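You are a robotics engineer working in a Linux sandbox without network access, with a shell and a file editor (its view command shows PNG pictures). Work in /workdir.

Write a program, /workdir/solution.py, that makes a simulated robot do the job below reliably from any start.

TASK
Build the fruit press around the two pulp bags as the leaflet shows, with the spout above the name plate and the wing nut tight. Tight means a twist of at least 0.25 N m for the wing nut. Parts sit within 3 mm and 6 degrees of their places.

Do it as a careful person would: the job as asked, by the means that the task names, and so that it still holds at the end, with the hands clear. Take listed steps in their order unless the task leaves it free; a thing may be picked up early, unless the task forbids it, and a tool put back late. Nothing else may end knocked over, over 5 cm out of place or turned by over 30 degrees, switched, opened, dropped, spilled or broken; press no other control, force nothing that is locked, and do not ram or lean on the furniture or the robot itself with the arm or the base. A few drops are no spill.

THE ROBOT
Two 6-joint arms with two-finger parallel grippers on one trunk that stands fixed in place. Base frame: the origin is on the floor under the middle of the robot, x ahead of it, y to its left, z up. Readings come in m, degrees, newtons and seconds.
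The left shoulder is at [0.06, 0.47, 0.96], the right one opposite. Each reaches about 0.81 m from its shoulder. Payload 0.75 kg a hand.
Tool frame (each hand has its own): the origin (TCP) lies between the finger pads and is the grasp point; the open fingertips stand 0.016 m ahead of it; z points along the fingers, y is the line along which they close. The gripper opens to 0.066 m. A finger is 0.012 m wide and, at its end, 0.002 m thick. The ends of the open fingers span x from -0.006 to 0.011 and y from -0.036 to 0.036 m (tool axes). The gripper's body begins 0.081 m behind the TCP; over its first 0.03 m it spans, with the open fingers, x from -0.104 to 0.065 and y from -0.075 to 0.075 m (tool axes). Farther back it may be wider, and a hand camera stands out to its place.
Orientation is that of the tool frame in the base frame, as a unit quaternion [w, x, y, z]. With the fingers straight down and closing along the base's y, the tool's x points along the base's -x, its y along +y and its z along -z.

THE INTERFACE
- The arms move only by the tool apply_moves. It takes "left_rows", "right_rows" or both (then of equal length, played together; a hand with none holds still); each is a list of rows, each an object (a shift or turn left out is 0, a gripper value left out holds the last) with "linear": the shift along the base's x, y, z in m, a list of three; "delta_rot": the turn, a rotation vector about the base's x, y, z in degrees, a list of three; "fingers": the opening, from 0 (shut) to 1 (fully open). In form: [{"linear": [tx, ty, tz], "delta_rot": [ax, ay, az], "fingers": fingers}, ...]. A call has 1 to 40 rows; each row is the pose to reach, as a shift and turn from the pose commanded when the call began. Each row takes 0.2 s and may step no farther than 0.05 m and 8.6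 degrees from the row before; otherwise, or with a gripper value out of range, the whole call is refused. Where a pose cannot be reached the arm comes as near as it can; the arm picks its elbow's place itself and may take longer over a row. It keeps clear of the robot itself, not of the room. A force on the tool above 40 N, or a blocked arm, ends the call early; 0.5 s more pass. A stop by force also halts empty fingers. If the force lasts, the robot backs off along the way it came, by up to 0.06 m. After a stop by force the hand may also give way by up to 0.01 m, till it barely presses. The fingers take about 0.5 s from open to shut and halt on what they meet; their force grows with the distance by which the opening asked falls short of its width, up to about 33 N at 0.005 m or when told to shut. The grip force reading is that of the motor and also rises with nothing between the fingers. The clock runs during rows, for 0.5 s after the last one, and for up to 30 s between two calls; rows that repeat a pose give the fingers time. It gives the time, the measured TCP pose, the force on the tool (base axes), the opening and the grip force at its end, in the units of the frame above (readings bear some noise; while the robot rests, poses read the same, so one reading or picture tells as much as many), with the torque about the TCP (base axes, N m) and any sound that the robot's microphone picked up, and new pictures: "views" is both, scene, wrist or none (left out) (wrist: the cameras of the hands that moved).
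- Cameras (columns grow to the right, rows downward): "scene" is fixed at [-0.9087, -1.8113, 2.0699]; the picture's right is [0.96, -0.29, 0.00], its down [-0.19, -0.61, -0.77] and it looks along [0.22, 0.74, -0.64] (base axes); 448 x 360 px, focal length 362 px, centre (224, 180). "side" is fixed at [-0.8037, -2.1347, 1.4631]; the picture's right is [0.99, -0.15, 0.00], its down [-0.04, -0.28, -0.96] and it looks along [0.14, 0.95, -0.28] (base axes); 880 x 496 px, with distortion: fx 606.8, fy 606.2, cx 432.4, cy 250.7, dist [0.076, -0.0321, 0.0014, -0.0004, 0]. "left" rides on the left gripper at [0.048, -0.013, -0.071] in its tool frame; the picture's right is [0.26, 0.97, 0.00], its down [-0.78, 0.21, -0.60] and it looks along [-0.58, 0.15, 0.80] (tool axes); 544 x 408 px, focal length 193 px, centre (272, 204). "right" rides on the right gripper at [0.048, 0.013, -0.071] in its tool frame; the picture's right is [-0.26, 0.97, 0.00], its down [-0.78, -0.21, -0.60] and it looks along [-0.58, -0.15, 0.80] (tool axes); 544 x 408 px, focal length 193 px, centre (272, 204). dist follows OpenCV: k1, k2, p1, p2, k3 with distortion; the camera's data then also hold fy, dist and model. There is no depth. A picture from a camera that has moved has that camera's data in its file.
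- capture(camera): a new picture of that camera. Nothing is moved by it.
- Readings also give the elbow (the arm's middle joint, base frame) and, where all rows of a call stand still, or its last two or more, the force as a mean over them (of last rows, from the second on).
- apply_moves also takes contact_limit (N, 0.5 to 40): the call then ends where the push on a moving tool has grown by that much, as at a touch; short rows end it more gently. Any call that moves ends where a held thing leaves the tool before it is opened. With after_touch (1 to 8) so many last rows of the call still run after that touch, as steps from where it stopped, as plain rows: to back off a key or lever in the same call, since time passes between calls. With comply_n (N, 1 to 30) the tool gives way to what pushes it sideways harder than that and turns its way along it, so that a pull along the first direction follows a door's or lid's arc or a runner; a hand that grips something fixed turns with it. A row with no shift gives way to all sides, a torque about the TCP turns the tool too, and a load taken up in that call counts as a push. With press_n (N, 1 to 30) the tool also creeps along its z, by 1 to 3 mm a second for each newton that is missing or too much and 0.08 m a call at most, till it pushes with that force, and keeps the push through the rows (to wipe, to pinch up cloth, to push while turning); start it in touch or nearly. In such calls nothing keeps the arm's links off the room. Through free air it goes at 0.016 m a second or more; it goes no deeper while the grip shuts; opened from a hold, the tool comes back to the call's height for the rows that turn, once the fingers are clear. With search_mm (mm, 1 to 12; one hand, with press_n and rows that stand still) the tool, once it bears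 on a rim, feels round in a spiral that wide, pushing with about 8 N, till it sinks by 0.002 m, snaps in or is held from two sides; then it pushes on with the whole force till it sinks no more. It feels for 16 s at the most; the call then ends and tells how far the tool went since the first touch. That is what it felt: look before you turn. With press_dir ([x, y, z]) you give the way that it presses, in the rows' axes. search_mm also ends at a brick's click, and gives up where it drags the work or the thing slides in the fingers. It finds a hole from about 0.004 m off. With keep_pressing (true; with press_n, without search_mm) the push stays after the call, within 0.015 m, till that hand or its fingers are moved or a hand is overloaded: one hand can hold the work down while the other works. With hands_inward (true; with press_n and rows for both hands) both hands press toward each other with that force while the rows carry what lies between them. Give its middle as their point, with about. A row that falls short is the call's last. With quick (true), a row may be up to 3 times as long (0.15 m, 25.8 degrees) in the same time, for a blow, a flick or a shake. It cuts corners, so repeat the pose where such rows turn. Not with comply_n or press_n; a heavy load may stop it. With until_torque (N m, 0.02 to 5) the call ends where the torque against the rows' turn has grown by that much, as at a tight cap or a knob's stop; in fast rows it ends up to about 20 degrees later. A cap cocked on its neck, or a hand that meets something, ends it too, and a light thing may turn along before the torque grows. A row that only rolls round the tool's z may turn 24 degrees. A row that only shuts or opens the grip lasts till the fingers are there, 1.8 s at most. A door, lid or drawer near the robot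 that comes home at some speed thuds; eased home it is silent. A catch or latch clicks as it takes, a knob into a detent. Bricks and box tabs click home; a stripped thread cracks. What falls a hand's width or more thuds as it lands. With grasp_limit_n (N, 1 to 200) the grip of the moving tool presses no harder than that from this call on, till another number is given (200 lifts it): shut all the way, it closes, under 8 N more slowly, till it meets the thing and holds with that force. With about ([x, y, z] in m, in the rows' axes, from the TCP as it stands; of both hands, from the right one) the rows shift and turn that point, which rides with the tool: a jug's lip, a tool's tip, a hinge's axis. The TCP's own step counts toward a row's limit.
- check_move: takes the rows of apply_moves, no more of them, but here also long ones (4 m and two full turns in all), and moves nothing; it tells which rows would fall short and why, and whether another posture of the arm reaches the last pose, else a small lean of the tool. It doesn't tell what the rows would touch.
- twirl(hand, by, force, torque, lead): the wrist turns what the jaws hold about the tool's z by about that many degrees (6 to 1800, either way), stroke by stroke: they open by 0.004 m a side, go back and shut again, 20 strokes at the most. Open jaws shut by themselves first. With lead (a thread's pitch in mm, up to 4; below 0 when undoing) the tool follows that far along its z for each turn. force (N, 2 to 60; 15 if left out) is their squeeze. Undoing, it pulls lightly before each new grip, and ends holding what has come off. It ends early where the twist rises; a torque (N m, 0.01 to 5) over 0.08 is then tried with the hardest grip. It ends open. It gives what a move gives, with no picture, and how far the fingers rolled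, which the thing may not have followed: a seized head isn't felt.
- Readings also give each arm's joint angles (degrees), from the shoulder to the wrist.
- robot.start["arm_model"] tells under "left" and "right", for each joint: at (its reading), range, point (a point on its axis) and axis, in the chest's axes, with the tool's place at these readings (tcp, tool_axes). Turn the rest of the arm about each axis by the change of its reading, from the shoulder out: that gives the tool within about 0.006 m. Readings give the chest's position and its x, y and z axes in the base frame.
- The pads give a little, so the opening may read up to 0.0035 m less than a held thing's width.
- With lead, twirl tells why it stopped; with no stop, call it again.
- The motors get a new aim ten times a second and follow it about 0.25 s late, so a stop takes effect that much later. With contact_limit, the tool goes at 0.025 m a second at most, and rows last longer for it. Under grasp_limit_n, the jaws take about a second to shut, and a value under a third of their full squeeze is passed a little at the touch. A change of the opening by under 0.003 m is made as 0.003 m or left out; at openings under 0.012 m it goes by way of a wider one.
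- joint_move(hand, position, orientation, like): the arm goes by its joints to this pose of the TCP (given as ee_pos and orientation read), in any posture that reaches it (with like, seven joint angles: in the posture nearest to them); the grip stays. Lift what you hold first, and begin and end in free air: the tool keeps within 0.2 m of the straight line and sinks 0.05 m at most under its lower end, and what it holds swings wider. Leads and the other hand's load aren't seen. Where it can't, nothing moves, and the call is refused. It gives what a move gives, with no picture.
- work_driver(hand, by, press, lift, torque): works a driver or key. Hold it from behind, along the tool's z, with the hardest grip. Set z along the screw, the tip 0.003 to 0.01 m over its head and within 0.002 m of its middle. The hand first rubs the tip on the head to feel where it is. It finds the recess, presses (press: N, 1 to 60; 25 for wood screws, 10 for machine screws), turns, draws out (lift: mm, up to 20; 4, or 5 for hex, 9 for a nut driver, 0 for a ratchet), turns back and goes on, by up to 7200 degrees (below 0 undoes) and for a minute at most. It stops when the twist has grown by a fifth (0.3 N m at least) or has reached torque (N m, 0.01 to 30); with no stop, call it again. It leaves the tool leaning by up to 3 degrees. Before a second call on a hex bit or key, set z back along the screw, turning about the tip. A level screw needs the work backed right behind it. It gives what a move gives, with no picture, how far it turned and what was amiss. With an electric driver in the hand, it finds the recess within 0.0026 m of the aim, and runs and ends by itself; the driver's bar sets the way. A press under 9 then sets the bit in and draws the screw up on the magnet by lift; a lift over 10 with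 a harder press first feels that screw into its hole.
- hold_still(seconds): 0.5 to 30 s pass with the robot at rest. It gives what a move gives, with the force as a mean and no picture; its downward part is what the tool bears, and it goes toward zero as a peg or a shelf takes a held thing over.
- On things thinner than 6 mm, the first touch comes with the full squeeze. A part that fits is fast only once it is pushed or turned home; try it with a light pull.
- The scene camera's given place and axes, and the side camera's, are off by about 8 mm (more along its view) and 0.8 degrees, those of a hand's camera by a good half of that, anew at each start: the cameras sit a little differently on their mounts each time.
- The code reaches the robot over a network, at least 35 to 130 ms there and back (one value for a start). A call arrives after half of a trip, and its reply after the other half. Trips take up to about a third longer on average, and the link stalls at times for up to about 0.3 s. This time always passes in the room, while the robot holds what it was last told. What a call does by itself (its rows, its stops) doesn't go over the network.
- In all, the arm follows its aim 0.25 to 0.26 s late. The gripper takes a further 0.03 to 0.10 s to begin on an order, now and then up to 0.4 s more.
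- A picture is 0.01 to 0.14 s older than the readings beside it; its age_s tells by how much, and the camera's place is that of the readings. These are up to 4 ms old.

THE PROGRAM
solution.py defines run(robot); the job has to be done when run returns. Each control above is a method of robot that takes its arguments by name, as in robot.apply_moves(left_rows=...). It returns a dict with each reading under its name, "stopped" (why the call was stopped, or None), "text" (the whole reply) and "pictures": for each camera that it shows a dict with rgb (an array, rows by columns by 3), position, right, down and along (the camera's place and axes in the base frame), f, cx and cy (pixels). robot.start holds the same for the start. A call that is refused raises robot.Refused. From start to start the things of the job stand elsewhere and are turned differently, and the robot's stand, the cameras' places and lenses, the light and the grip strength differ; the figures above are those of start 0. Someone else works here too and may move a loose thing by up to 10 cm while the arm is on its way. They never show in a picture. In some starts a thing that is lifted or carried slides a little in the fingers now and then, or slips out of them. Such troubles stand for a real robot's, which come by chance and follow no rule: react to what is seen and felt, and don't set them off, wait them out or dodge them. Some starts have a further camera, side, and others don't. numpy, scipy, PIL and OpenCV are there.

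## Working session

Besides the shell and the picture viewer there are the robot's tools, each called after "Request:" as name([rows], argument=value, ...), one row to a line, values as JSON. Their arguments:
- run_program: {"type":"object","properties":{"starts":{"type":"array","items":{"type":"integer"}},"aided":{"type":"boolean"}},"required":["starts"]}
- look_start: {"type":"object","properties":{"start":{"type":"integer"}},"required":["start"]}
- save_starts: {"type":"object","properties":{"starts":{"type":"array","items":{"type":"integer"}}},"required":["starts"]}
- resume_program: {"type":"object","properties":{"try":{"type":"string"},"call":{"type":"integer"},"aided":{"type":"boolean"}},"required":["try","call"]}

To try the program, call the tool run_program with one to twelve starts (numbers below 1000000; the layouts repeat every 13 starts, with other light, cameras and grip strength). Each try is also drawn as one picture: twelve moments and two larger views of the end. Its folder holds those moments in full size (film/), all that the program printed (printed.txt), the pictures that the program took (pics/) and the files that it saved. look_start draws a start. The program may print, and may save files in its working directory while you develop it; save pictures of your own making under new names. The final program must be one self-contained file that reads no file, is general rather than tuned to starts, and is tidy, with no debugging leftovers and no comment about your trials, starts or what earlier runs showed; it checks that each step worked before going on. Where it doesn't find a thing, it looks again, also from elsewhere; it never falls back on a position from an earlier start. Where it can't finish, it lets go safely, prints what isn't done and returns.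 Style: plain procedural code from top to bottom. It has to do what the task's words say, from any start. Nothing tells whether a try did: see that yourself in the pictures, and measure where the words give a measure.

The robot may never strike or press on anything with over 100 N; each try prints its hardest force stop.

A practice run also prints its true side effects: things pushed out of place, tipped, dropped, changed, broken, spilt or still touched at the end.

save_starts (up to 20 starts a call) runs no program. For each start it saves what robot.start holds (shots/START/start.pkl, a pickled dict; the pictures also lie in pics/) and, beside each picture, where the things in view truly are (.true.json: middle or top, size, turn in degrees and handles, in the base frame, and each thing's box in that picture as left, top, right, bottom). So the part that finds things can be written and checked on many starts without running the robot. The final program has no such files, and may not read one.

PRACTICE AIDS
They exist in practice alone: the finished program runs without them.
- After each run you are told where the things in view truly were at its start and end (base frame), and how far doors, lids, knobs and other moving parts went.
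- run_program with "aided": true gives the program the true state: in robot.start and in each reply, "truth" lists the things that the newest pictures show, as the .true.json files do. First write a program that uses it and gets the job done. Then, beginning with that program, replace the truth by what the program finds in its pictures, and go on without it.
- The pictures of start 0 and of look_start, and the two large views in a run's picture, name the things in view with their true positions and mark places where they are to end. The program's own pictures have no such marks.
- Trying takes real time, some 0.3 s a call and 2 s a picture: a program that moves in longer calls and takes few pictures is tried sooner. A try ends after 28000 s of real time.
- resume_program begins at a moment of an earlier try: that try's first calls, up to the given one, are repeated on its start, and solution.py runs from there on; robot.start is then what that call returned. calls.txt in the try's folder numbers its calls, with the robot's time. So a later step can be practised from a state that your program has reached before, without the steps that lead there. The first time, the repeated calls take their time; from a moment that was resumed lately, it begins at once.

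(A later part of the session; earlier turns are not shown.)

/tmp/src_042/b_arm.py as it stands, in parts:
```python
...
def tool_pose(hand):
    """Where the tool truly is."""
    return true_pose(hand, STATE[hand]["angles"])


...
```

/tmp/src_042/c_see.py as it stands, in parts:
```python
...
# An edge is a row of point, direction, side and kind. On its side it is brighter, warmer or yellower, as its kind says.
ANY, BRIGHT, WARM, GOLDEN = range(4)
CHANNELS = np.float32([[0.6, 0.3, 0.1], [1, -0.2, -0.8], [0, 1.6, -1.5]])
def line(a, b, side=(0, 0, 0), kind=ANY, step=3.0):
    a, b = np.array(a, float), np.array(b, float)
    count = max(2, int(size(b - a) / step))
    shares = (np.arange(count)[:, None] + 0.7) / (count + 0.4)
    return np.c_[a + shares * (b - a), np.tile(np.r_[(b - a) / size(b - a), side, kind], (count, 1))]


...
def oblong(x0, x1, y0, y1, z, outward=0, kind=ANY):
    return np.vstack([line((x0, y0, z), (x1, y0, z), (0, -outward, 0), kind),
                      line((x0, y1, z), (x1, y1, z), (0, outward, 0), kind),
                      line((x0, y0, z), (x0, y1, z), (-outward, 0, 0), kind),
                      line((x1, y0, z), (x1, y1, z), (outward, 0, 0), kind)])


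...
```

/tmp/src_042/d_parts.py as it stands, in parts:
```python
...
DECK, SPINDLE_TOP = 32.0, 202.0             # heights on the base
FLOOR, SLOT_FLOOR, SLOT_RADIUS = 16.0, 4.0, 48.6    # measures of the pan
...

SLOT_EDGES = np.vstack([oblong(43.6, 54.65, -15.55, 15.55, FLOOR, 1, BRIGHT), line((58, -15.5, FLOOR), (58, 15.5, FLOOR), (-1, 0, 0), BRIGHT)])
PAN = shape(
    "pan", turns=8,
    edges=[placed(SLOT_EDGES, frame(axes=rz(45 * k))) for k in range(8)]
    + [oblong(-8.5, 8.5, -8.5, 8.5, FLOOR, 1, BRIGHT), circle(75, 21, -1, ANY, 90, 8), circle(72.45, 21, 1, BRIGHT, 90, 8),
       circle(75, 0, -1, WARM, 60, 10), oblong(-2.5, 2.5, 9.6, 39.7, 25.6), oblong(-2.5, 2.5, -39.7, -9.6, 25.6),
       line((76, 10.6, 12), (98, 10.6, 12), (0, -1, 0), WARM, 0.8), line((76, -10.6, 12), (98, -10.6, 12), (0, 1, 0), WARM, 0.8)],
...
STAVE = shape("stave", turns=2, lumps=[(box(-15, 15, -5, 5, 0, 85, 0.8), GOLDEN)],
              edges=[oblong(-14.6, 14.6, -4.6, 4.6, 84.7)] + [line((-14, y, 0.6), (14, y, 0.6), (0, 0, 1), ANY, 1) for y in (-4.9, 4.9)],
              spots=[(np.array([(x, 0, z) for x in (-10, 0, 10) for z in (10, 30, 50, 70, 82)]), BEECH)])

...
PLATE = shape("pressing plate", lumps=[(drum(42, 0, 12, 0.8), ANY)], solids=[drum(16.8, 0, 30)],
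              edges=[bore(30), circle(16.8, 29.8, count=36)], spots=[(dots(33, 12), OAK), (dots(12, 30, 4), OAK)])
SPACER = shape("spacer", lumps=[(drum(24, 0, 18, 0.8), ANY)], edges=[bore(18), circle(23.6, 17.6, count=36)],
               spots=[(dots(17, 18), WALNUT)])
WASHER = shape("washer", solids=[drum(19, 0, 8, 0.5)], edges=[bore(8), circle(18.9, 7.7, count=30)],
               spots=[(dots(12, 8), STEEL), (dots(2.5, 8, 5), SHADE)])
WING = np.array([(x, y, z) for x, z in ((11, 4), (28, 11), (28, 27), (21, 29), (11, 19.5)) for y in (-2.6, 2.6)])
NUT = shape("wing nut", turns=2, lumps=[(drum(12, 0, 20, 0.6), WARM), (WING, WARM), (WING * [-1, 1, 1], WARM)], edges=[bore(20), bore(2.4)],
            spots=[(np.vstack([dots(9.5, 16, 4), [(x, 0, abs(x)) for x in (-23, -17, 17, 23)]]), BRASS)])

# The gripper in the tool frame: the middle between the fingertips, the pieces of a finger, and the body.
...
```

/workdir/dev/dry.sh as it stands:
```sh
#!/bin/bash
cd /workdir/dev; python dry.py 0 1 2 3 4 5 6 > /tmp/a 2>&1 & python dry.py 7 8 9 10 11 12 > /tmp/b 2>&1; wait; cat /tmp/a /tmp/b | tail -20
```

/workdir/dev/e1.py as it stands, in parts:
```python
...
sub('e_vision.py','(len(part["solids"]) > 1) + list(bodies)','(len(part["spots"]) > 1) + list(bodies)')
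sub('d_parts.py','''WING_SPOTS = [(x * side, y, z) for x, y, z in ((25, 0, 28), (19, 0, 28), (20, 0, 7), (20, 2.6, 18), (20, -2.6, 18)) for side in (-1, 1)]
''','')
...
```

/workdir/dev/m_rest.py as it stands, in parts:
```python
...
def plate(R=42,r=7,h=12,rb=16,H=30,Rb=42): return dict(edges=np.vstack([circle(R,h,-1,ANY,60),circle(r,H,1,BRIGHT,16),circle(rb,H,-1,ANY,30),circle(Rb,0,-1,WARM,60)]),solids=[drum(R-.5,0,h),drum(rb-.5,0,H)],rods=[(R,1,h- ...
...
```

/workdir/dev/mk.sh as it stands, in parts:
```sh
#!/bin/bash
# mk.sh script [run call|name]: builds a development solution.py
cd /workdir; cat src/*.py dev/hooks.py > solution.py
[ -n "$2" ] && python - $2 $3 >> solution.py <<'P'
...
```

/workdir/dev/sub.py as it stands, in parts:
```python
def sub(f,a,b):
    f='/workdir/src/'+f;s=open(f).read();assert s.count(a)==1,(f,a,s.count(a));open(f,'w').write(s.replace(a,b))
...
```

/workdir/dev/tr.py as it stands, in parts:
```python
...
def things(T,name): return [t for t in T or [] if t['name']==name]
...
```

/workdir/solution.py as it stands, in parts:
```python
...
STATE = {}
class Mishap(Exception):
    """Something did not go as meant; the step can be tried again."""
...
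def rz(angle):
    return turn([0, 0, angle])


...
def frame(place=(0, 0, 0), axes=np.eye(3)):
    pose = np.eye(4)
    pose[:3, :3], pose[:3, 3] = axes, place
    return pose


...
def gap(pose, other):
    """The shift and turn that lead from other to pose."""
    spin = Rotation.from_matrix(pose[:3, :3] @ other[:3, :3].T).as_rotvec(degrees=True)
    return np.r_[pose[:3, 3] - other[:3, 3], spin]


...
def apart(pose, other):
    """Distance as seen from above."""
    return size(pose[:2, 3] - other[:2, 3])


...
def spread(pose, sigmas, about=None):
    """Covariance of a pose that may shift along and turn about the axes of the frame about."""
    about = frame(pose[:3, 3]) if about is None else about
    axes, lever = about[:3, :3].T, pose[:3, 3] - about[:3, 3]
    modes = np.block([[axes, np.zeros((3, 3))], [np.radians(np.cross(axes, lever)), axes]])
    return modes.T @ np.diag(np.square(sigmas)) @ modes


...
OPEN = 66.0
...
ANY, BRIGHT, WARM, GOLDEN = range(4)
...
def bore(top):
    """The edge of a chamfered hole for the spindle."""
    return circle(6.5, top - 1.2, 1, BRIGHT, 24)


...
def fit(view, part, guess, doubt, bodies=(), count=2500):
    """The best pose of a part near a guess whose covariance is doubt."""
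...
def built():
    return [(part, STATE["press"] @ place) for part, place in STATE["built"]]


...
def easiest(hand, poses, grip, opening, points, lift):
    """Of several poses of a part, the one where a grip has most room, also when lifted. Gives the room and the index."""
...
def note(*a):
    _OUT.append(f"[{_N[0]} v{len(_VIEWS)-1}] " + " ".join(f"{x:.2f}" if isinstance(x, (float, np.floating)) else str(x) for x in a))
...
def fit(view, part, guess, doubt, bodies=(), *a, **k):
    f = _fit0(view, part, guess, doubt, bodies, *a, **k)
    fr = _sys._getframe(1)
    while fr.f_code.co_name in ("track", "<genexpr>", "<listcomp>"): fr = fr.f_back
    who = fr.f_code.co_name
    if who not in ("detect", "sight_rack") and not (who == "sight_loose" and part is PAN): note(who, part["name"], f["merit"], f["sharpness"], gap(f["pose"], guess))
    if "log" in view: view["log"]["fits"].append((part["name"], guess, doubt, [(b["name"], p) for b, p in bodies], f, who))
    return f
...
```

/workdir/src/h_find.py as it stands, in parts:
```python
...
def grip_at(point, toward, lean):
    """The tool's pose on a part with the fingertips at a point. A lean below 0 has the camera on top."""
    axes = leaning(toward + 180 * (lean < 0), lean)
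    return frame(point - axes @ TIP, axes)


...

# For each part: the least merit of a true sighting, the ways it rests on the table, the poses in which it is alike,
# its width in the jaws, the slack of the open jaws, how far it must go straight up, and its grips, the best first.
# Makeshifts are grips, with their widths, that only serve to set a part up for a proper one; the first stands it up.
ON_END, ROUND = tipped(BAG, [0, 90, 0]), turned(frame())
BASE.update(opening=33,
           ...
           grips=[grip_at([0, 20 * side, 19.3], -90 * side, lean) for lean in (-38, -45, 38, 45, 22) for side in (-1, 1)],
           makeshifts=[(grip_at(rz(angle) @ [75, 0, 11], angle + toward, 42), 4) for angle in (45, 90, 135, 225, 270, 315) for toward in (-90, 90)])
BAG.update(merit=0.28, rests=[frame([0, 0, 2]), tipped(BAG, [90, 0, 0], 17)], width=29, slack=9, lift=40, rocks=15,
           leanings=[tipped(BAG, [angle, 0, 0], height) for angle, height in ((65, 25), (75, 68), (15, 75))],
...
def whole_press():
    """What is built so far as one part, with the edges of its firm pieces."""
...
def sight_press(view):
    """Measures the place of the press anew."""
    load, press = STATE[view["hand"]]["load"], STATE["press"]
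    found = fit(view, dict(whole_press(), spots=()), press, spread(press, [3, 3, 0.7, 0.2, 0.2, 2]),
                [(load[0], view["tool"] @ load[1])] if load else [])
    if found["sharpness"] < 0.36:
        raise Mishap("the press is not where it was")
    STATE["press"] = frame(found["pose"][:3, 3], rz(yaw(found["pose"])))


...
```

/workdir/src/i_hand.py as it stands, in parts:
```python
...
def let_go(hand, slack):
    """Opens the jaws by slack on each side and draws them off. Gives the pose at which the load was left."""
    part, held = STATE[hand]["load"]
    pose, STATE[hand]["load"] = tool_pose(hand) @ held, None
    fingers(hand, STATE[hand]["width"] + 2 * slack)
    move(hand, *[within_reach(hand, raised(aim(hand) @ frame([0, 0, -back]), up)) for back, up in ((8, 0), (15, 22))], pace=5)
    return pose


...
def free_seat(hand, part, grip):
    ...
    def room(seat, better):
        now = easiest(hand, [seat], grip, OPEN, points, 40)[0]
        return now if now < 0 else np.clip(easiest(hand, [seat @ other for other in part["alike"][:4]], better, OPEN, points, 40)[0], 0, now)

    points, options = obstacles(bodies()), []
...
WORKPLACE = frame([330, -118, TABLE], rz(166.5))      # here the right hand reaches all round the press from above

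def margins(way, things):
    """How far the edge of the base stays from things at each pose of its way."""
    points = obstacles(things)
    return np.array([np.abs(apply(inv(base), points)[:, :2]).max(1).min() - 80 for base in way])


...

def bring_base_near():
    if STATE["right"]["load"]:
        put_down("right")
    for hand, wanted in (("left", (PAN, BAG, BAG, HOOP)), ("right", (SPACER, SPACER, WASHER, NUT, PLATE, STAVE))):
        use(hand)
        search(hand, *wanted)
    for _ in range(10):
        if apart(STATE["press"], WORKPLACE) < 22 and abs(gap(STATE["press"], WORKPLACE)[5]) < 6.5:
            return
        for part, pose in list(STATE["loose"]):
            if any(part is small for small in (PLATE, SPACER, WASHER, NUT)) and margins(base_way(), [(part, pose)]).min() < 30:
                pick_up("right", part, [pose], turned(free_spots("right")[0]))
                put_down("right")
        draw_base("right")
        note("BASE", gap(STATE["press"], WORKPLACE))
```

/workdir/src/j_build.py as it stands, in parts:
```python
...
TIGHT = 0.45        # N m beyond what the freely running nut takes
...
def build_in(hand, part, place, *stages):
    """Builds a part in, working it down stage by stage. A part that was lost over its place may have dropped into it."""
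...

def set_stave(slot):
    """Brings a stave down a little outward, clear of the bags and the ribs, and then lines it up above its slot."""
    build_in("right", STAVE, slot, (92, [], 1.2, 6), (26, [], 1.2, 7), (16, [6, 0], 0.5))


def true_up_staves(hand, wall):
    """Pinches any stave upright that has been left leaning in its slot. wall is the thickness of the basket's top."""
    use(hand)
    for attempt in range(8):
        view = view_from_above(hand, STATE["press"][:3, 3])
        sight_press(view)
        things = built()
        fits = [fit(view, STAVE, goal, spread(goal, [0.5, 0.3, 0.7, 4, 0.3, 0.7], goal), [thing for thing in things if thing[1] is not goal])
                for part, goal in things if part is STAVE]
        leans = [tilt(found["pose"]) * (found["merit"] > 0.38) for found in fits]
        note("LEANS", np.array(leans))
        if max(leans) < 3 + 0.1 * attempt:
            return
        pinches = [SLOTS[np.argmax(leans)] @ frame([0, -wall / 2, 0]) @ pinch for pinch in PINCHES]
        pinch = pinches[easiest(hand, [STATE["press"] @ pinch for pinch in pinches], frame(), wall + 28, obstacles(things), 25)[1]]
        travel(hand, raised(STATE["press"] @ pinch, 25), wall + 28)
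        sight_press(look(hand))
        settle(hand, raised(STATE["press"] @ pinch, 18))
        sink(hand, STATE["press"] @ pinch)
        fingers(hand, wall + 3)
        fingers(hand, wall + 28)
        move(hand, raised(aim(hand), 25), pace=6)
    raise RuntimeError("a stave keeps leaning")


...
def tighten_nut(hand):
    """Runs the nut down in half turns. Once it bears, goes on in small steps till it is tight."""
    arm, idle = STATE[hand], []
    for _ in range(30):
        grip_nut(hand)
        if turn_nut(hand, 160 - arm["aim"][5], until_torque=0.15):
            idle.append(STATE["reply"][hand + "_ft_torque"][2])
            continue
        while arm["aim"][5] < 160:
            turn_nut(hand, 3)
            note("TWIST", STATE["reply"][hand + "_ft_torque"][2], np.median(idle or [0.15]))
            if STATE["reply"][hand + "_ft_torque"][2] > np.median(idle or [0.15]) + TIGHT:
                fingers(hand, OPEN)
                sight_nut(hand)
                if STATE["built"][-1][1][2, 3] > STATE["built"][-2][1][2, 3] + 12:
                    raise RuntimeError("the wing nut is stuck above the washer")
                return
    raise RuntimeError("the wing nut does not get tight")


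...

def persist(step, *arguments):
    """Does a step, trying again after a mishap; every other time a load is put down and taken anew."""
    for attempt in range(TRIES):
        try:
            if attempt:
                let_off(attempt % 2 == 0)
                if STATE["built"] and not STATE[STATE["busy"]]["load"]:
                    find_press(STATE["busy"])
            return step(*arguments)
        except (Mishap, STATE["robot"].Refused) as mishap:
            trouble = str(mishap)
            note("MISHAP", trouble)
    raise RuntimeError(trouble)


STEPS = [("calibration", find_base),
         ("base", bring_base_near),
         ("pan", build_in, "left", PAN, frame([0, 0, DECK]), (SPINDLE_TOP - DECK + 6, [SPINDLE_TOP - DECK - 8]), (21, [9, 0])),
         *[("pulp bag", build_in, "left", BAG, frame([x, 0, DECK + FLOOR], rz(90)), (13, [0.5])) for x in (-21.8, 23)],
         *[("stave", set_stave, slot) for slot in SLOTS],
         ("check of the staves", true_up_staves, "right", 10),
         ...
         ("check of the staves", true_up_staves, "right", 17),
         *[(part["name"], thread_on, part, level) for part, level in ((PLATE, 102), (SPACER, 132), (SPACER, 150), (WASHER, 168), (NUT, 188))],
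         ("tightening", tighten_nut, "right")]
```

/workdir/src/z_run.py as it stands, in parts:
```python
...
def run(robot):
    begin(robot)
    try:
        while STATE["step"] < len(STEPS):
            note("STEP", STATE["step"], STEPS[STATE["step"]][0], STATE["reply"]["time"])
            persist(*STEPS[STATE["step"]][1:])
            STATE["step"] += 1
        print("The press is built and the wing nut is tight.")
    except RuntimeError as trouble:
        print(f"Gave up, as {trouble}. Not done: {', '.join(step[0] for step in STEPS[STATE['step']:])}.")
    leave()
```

```bash
cd /workdir; cp -r src /tmp/src_043; cat > /tmp/ed.py <<'E'
import sys; sys.path.insert(0,'/workdir/dev')
from sub import sub, redo
sub('h_find.py','''# For each part: the least merit of a true sighting, the ways it rests on the table, the poses in which it is alike,
# its width in the jaws, the slack of the open jaws, how far it must go straight up, and its grips, the best first.
# Makeshifts are grips, with their widths, that only serve to set a part up for a proper one; the first stands it up.
''','''# merit: the least merit of a true sighting.  rests, leanings: the ways a part lies on the table, and against other things.
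# alike: the poses in which it is the same.  similar: those in which it only looks so.  rocks: the tilt from which it settles.
# width, slack: the gap of the jaws on it, and their room on each side when open.  lift: how far it must go straight up.
# grips: the tool's poses on it, the best first.  makeshifts: grips, with their widths, that only serve to set it up
# for a proper one; the first stands it up.
''')
sub('h_find.py','''           makeshifts=[(grip_at(rz(angle) @ [75, 0, 11], angle + toward, 42), 4) for angle in (45, 90, 135, 225, 270, 315) for toward in (-90, 90)])''',
'''           makeshifts=[(grip_at(rz(angle) @ [75, 0, 11], angle + toward, 42), 4)
                       for angle in (45, 90, 135, 225, 270, 315) for toward in (-90, 90)])''')
sub('c_see.py','ANY, BRIGHT, WARM, GOLDEN = range(4)','ANY, BRIGHT, WARM, GOLDEN = range(4)')
sub('d_parts.py','''SLOT_EDGES = np.vstack([oblong(43.6, 54.65, -15.55, 15.55, FLOOR, 1, BRIGHT), line((58, -15.5, FLOOR), (58, 15.5, FLOOR), (-1, 0, 0), BRIGHT)])''',
'''SLOT_EDGES = np.vstack([oblong(43.6, 54.65, -15.55, 15.55, FLOOR, 1, BRIGHT),
                        line((58, -15.5, FLOOR), (58, 15.5, FLOOR), (-1, 0, 0), BRIGHT)])''')
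sub('i_hand.py','''def margins(way, things):''','''def base_within(shift, angle):
    return apart(STATE["press"], WORKPLACE) < shift and abs(gap(STATE["press"], WORKPLACE)[5]) < angle


def margins(way, things):''')
sub('i_hand.py','''def bring_base_near():
''','''def bring_base_near():
    """Takes stock of the parts, clears the small ones out of the way and draws the base to the workplace."""
''')
sub('i_hand.py','''        if apart(STATE["press"], WORKPLACE) < 22 and abs(gap(STATE["press"], WORKPLACE)[5]) < 6.5:
''','''        if base_within(22, 6.5):
''')
sub('i_hand.py','''        note("BASE", gap(STATE["press"], WORKPLACE))
''','''        note("BASE", gap(STATE["press"], WORKPLACE))
    if not base_within(30, 9):
        raise Mishap("the base does not come to the workplace")
''')
sub('j_build.py','''def set_stave(slot):''','''def set_pan():
    """Threads the pan over the spindle and then onto the square key, with its spout above the name plate."""
    if not (STATE["left"]["load"] or STATE["brought"] or base_within(40, 12)):
        bring_base_near()
    over = SPINDLE_TOP - DECK + 6
    build_in("left", PAN, frame([0, 0, DECK]), (over, [over - 14]), (21, [9, 0]))


def set_stave(slot):''')
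sub('j_build.py','''("pan", build_in, "left", PAN, frame([0, 0, DECK]), (SPINDLE_TOP - DECK + 6, [SPINDLE_TOP - DECK - 8]), (21, [9, 0])),''','''("pan", set_pan),''')
sub('j_build.py','''            note("TWIST", STATE["reply"][hand + "_ft_torque"][2], np.median(idle or [0.15]))
            if STATE["reply"][hand + "_ft_torque"][2] > np.median(idle or [0.15]) + TIGHT:
''','''            twist = STATE["reply"][hand + "_ft_torque"][2] - np.median(idle or [0.15])
            note("TWIST", twist)
            if twist > TIGHT:
''')
sub('j_build.py','''                    raise RuntimeError("the wing nut is stuck above the washer")
''','''                    raise RuntimeError("the wing nut is stuck above the washer")
                print(f"The wing nut is down on the washer, tightened with {twist:.2f} N m.")
''')
sub('j_build.py','def persist(step, *arguments):','def persist(name, step, *arguments):')
sub('j_build.py','''            note("MISHAP", trouble)
''','''            print(f"Mishap at the {name}: {trouble.split(';')[0]}.")
            note("MISHAP", trouble)
''')
sub('z_run.py','persist(*STEPS[STATE["step"]][1:])','persist(*STEPS[STATE["step"]])')
sub('z_run.py','print("The press is built and the wing nut is tight.")','print("The press is built.")')
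E
python /tmp/ed.py; grep -n "persist" dev/*.py | cut -c1-160
cat > dev/final.sh <<'E'
#!/bin/bash
# builds the clean solution.py
cd /workdir; python - <<'P'
import glob,re
parts=[re.sub(r'(?m)^ *note\(.*\)\n','',open(f).read()).strip('\n') for f in sorted(glob.glob('src/*.py'))]
open('solution.py','w').write('\n\n\n'.join(parts)+'\n')
P
python -m py_compile solution.py; grep -n "note(" solution.py; python -m pyflakes solution.py 2>/dev/null; wc solution.py
E
chmod +x dev/final.sh; dev/final.sh; awk 'length>135{print FILENAME": "FNR": "length}' solution.py; cat dev/dry.sh
```

```text
dev/dry.py:66:        try: persist(*st[1:])
dev/hooks.py:32:    def persistent_id(self, o): return o["name"] if isinstance(o, dict) and "lumps" in o else None
dev/hooks.py:34:    def persistent_load(self, n): return next(p for p in globals().values() if isinstance(p, dict) and p.get("name") == n and "lumps" in p)
dev/off.py:23:    def persistent_load(self,n): return part_named(n)
dev/s11.py:4:        persist(*STEPS[STATE["step"]][1:]); STATE["step"] += 1
dev/s11.py:11:            persist(fetch, "right", NUT, [frame([0, 0, 188]) @ o for o in NUT["alike"]], 19)
dev/s3.py:3:    persist(bring_base_near); checkpoint("near"); note(gap(STATE["press"], WORKPLACE))
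dev/s3.py:4:    persist(mount_pan); checkpoint("pan")
dev/s3.py:6:        persist(mount_bag, side)
dev/s4.py:5:        persist(mount_stave, SLOTS[k]); checkpoint(f"st{k}")
dev/s4.py:6:    persist(mount_hoop); checkpoint("hoop")
dev/s6.py:13:        persist(*STEPS[k][1:])
 1708 10860 83719 solution.py
solution.py: 457: 137
solution.py: 478: 140
solution.py: 1289: 141
solution.py: 1554: 141
solution.py: 1672: 142
#!/bin/bash
cd /workdir/dev; python dry.py 0 1 2 3 4 5 6 > /tmp/a 2>&1 & python dry.py 7 8 9 10 11 12 > /tmp/b 2>&1; wait; cat /tmp/a /tmp/b | tail -20
```

```bash
cd /workdir; sed -i 's/persist(\*st\[1:\])/persist(*st)/' dev/dry.py; sed -i 's/persist(\*STEPS\[STATE\["step"\]\]\[1:\])/persist(*STEPS[STATE["step"]])/' dev/s11.py
cat > /tmp/ed.py <<'E'
import sys; sys.path.insert(0,'/workdir/dev')
from sub import sub, redo
sub('d_parts.py','''              edges=[oblong(-14.6, 14.6, -4.6, 4.6, 84.7)] + [line((-14, y, 0.6), (14, y, 0.6), (0, 0, 1), ANY, 1) for y in (-4.9, 4.9)],''',
'''              edges=[oblong(-14.6, 14.6, -4.6, 4.6, 84.7)]
              + [line((-14, y, 0.6), (14, y, 0.6), (0, 0, 1), ANY, 1) for y in (-4.9, 4.9)],''')
sub('d_parts.py','''(WING * [-1, 1, 1], WARM)], edges=[bore(20), bore(2.4)],
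''','''(WING * [-1, 1, 1], WARM)],
            edges=[bore(20), bore(2.4)],
''')
sub('h_find.py','''    found = fit(view, dict(whole_press(), spots=())''','''    found = fit(view, dict(whole_press(), spots=())''')
sub('j_build.py','''        fits = [fit(view, STAVE, goal, spread(goal, [0.5, 0.3, 0.7, 4, 0.3, 0.7], goal), [thing for thing in things if thing[1] is not goal])
                for part, goal in things if part is STAVE]''','''        fits = [fit(view, STAVE, goal, spread(goal, [0.5, 0.3, 0.7, 4, 0.3, 0.7], goal),
                    [thing for thing in things if thing[1] is not goal]) for part, goal in things if part is STAVE]''')
sub('j_build.py','''         *[(part["name"], thread_on, part, level) for part, level in ((PLATE, 102), (SPACER, 132), (SPACER, 150), (WASHER, 168), (NUT, 188))],''',
'''         *[(part["name"], thread_on, part, level)
           for part, level in ((PLATE, 102), (SPACER, 132), (SPACER, 150), (WASHER, 168), (NUT, 188))],''')
sub('i_hand.py','''        return now if now < 0 else np.clip(easiest(hand, [seat @ other for other in part["alike"][:4]], better, OPEN, points, 40)[0], 0, now)
''','''        if now < 0:
            return now
        return np.clip(easiest(hand, [seat @ other for other in part["alike"][:4]], better, OPEN, points, 40)[0], 0, now)
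''')
E
python /tmp/ed.py; dev/final.sh; awk 'length>135{print FILENAME": "FNR": "length}' solution.py
python - <<'E'
import ast,re,collections
s=open('/workdir/solution.py').read();t=ast.parse(s)
loads=collections.Counter(n.id for n in ast.walk(t) if isinstance(n,ast.Name) and isinstance(n.ctx,ast.Load))
top=[]
for n in t.body:
    if isinstance(n,(ast.FunctionDef,ast.ClassDef)): top.append(n.name)
    elif isinstance(n,ast.Assign): top+=[m.id for g in n.targets for m in ast.walk(g) if isinstance(m,ast.Name)]
print('unused',[n for n in top if not loads[n]]); print('dups',[n for n,c in collections.Counter(top).items() if c>1])
import builtins
for f in t.body:
    if isinstance(f,ast.FunctionDef):
        st={n.id for n in ast.walk(f) if isinstance(n,ast.Name) and isinstance(n.ctx,ast.Store)}|{a.arg for a in ast.walk(f) if isinstance(a,ast.arg)}|{g.name for g in ast.walk(f) if isinstance(g,(ast.FunctionDef,ast.ExceptHandler)) and g is not f and g.name}
        ld={n.id for n in ast.walk(f) if isinstance(n,ast.Name) and isinstance(n.ctx,ast.Load)}
        u=st-ld-{'_'}; m=ld-st-set(top)-set(dir(builtins))-{'np','cv2','least_squares','ConvexHull','Rotation'}
        if u or m: print(f.name,'unused',u,'missing',m)
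E
grep -n "evidence\|best_turn" dev/dry*.py | cut -c1-140
```

```text
 1713 10860 83783 solution.py
unused ['run']
dups []
let_go unused {'part'} missing set()
dev/dry3.py:52:off.best_turn=lambda v,p,f,*a:f
```

```bash
cd /workdir; cat > /tmp/ed.py <<'E'
import sys; sys.path.insert(0,'/workdir/dev')
from sub import sub, redo
sub('i_hand.py','''    part, held = STATE[hand]["load"]
    pose, STATE[hand]["load"] = tool_pose(hand) @ held, None
''','''    pose, STATE[hand]["load"] = tool_pose(hand) @ STATE[hand]["load"][1], None
''')
E
python /tmp/ed.py; dev/final.sh; sed -n 1,30p dev/dry.py | cut -c1-200
```

```text
 1712 10856 83764 solution.py
"""dry.py layouts...: plans the whole job without the simulator"""
from off import *
import off,json,traceback
N={'press base':BASE,'juice pan':PAN,'pulp bag':BAG,'basket stave':STAVE,'basket hoop':HOOP,'pressing plate':PLATE,'spacer block':SPACER,'thrust washer':WASHER,'wing nut':NUT}
def layout(s):
    seen={}
    for f in glob.glob(f'/workdir/shots/{s}/pics/*.true.json'):
        d=json.load(open(f));d=d if isinstance(d,list) else next(v for v in d.values() if isinstance(v,list))
        for t in d:
            if t['name'] in N: seen[(t['name'],tuple(t['centre']))]=t
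    out=[]
    for t in seen.values():
        p=N[t['name']];X=frame([*(1000*np.array(t['centre'][:2])),1000*t['foot_top_z'][0]],rz(t['yaw']-90*(p is BASE or p is PAN)))
        out.append((p,X@frame([-11.5,0,0]) if p is PAN else X))
    st=[X for p,X in out if p is STAVE];out.append((RACK,frame([*np.mean([X[:2,3] for X in st],0),TABLE],st[0][:3,:3])))
    for p,xy in ((WASHER,(400,-400)),(NUT,(440,-470))):
        if not any(q is p for q,_ in out): out.append((p,frame([*xy,TABLE],rz(20))))
    return out
M={}
def fsend(hand,path,opening=None,gain=0,**o):
    arm=STATE[hand];f=sys._getframe(1);who=[]
    while f: who.append(f.f_code.co_name);f=f.f_back
    Q=np.array(path);M['rows']=M.get('rows',0)+len(path)+2.5
    M['lim']=min(M.get('lim',99),(Q-[-175,-104,2,-175,-105,-175]).min(),([175,70,178,175,126,175]-Q).min())
    M['sing']=min(M.get('sing',99),Q[:,4].min())
    P=[links(hand,q)[0] for q in path]
    M['step']=max([M.get('step',0)]+[size(gap(a,b)[3:]) for a,b in zip(P,P[1:])])
    if opening is not None: arm["opening"]=max(opening,M.get("w",12)-1.5)
    if 'travel' in who or 'park' in who or 'view_from_above' in who:
        pts=obstacles(bodies());M['clear']=min([M.get('clear',99)]+[clearance(p,arm['opening'],pts) for p in P[::2]])
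```

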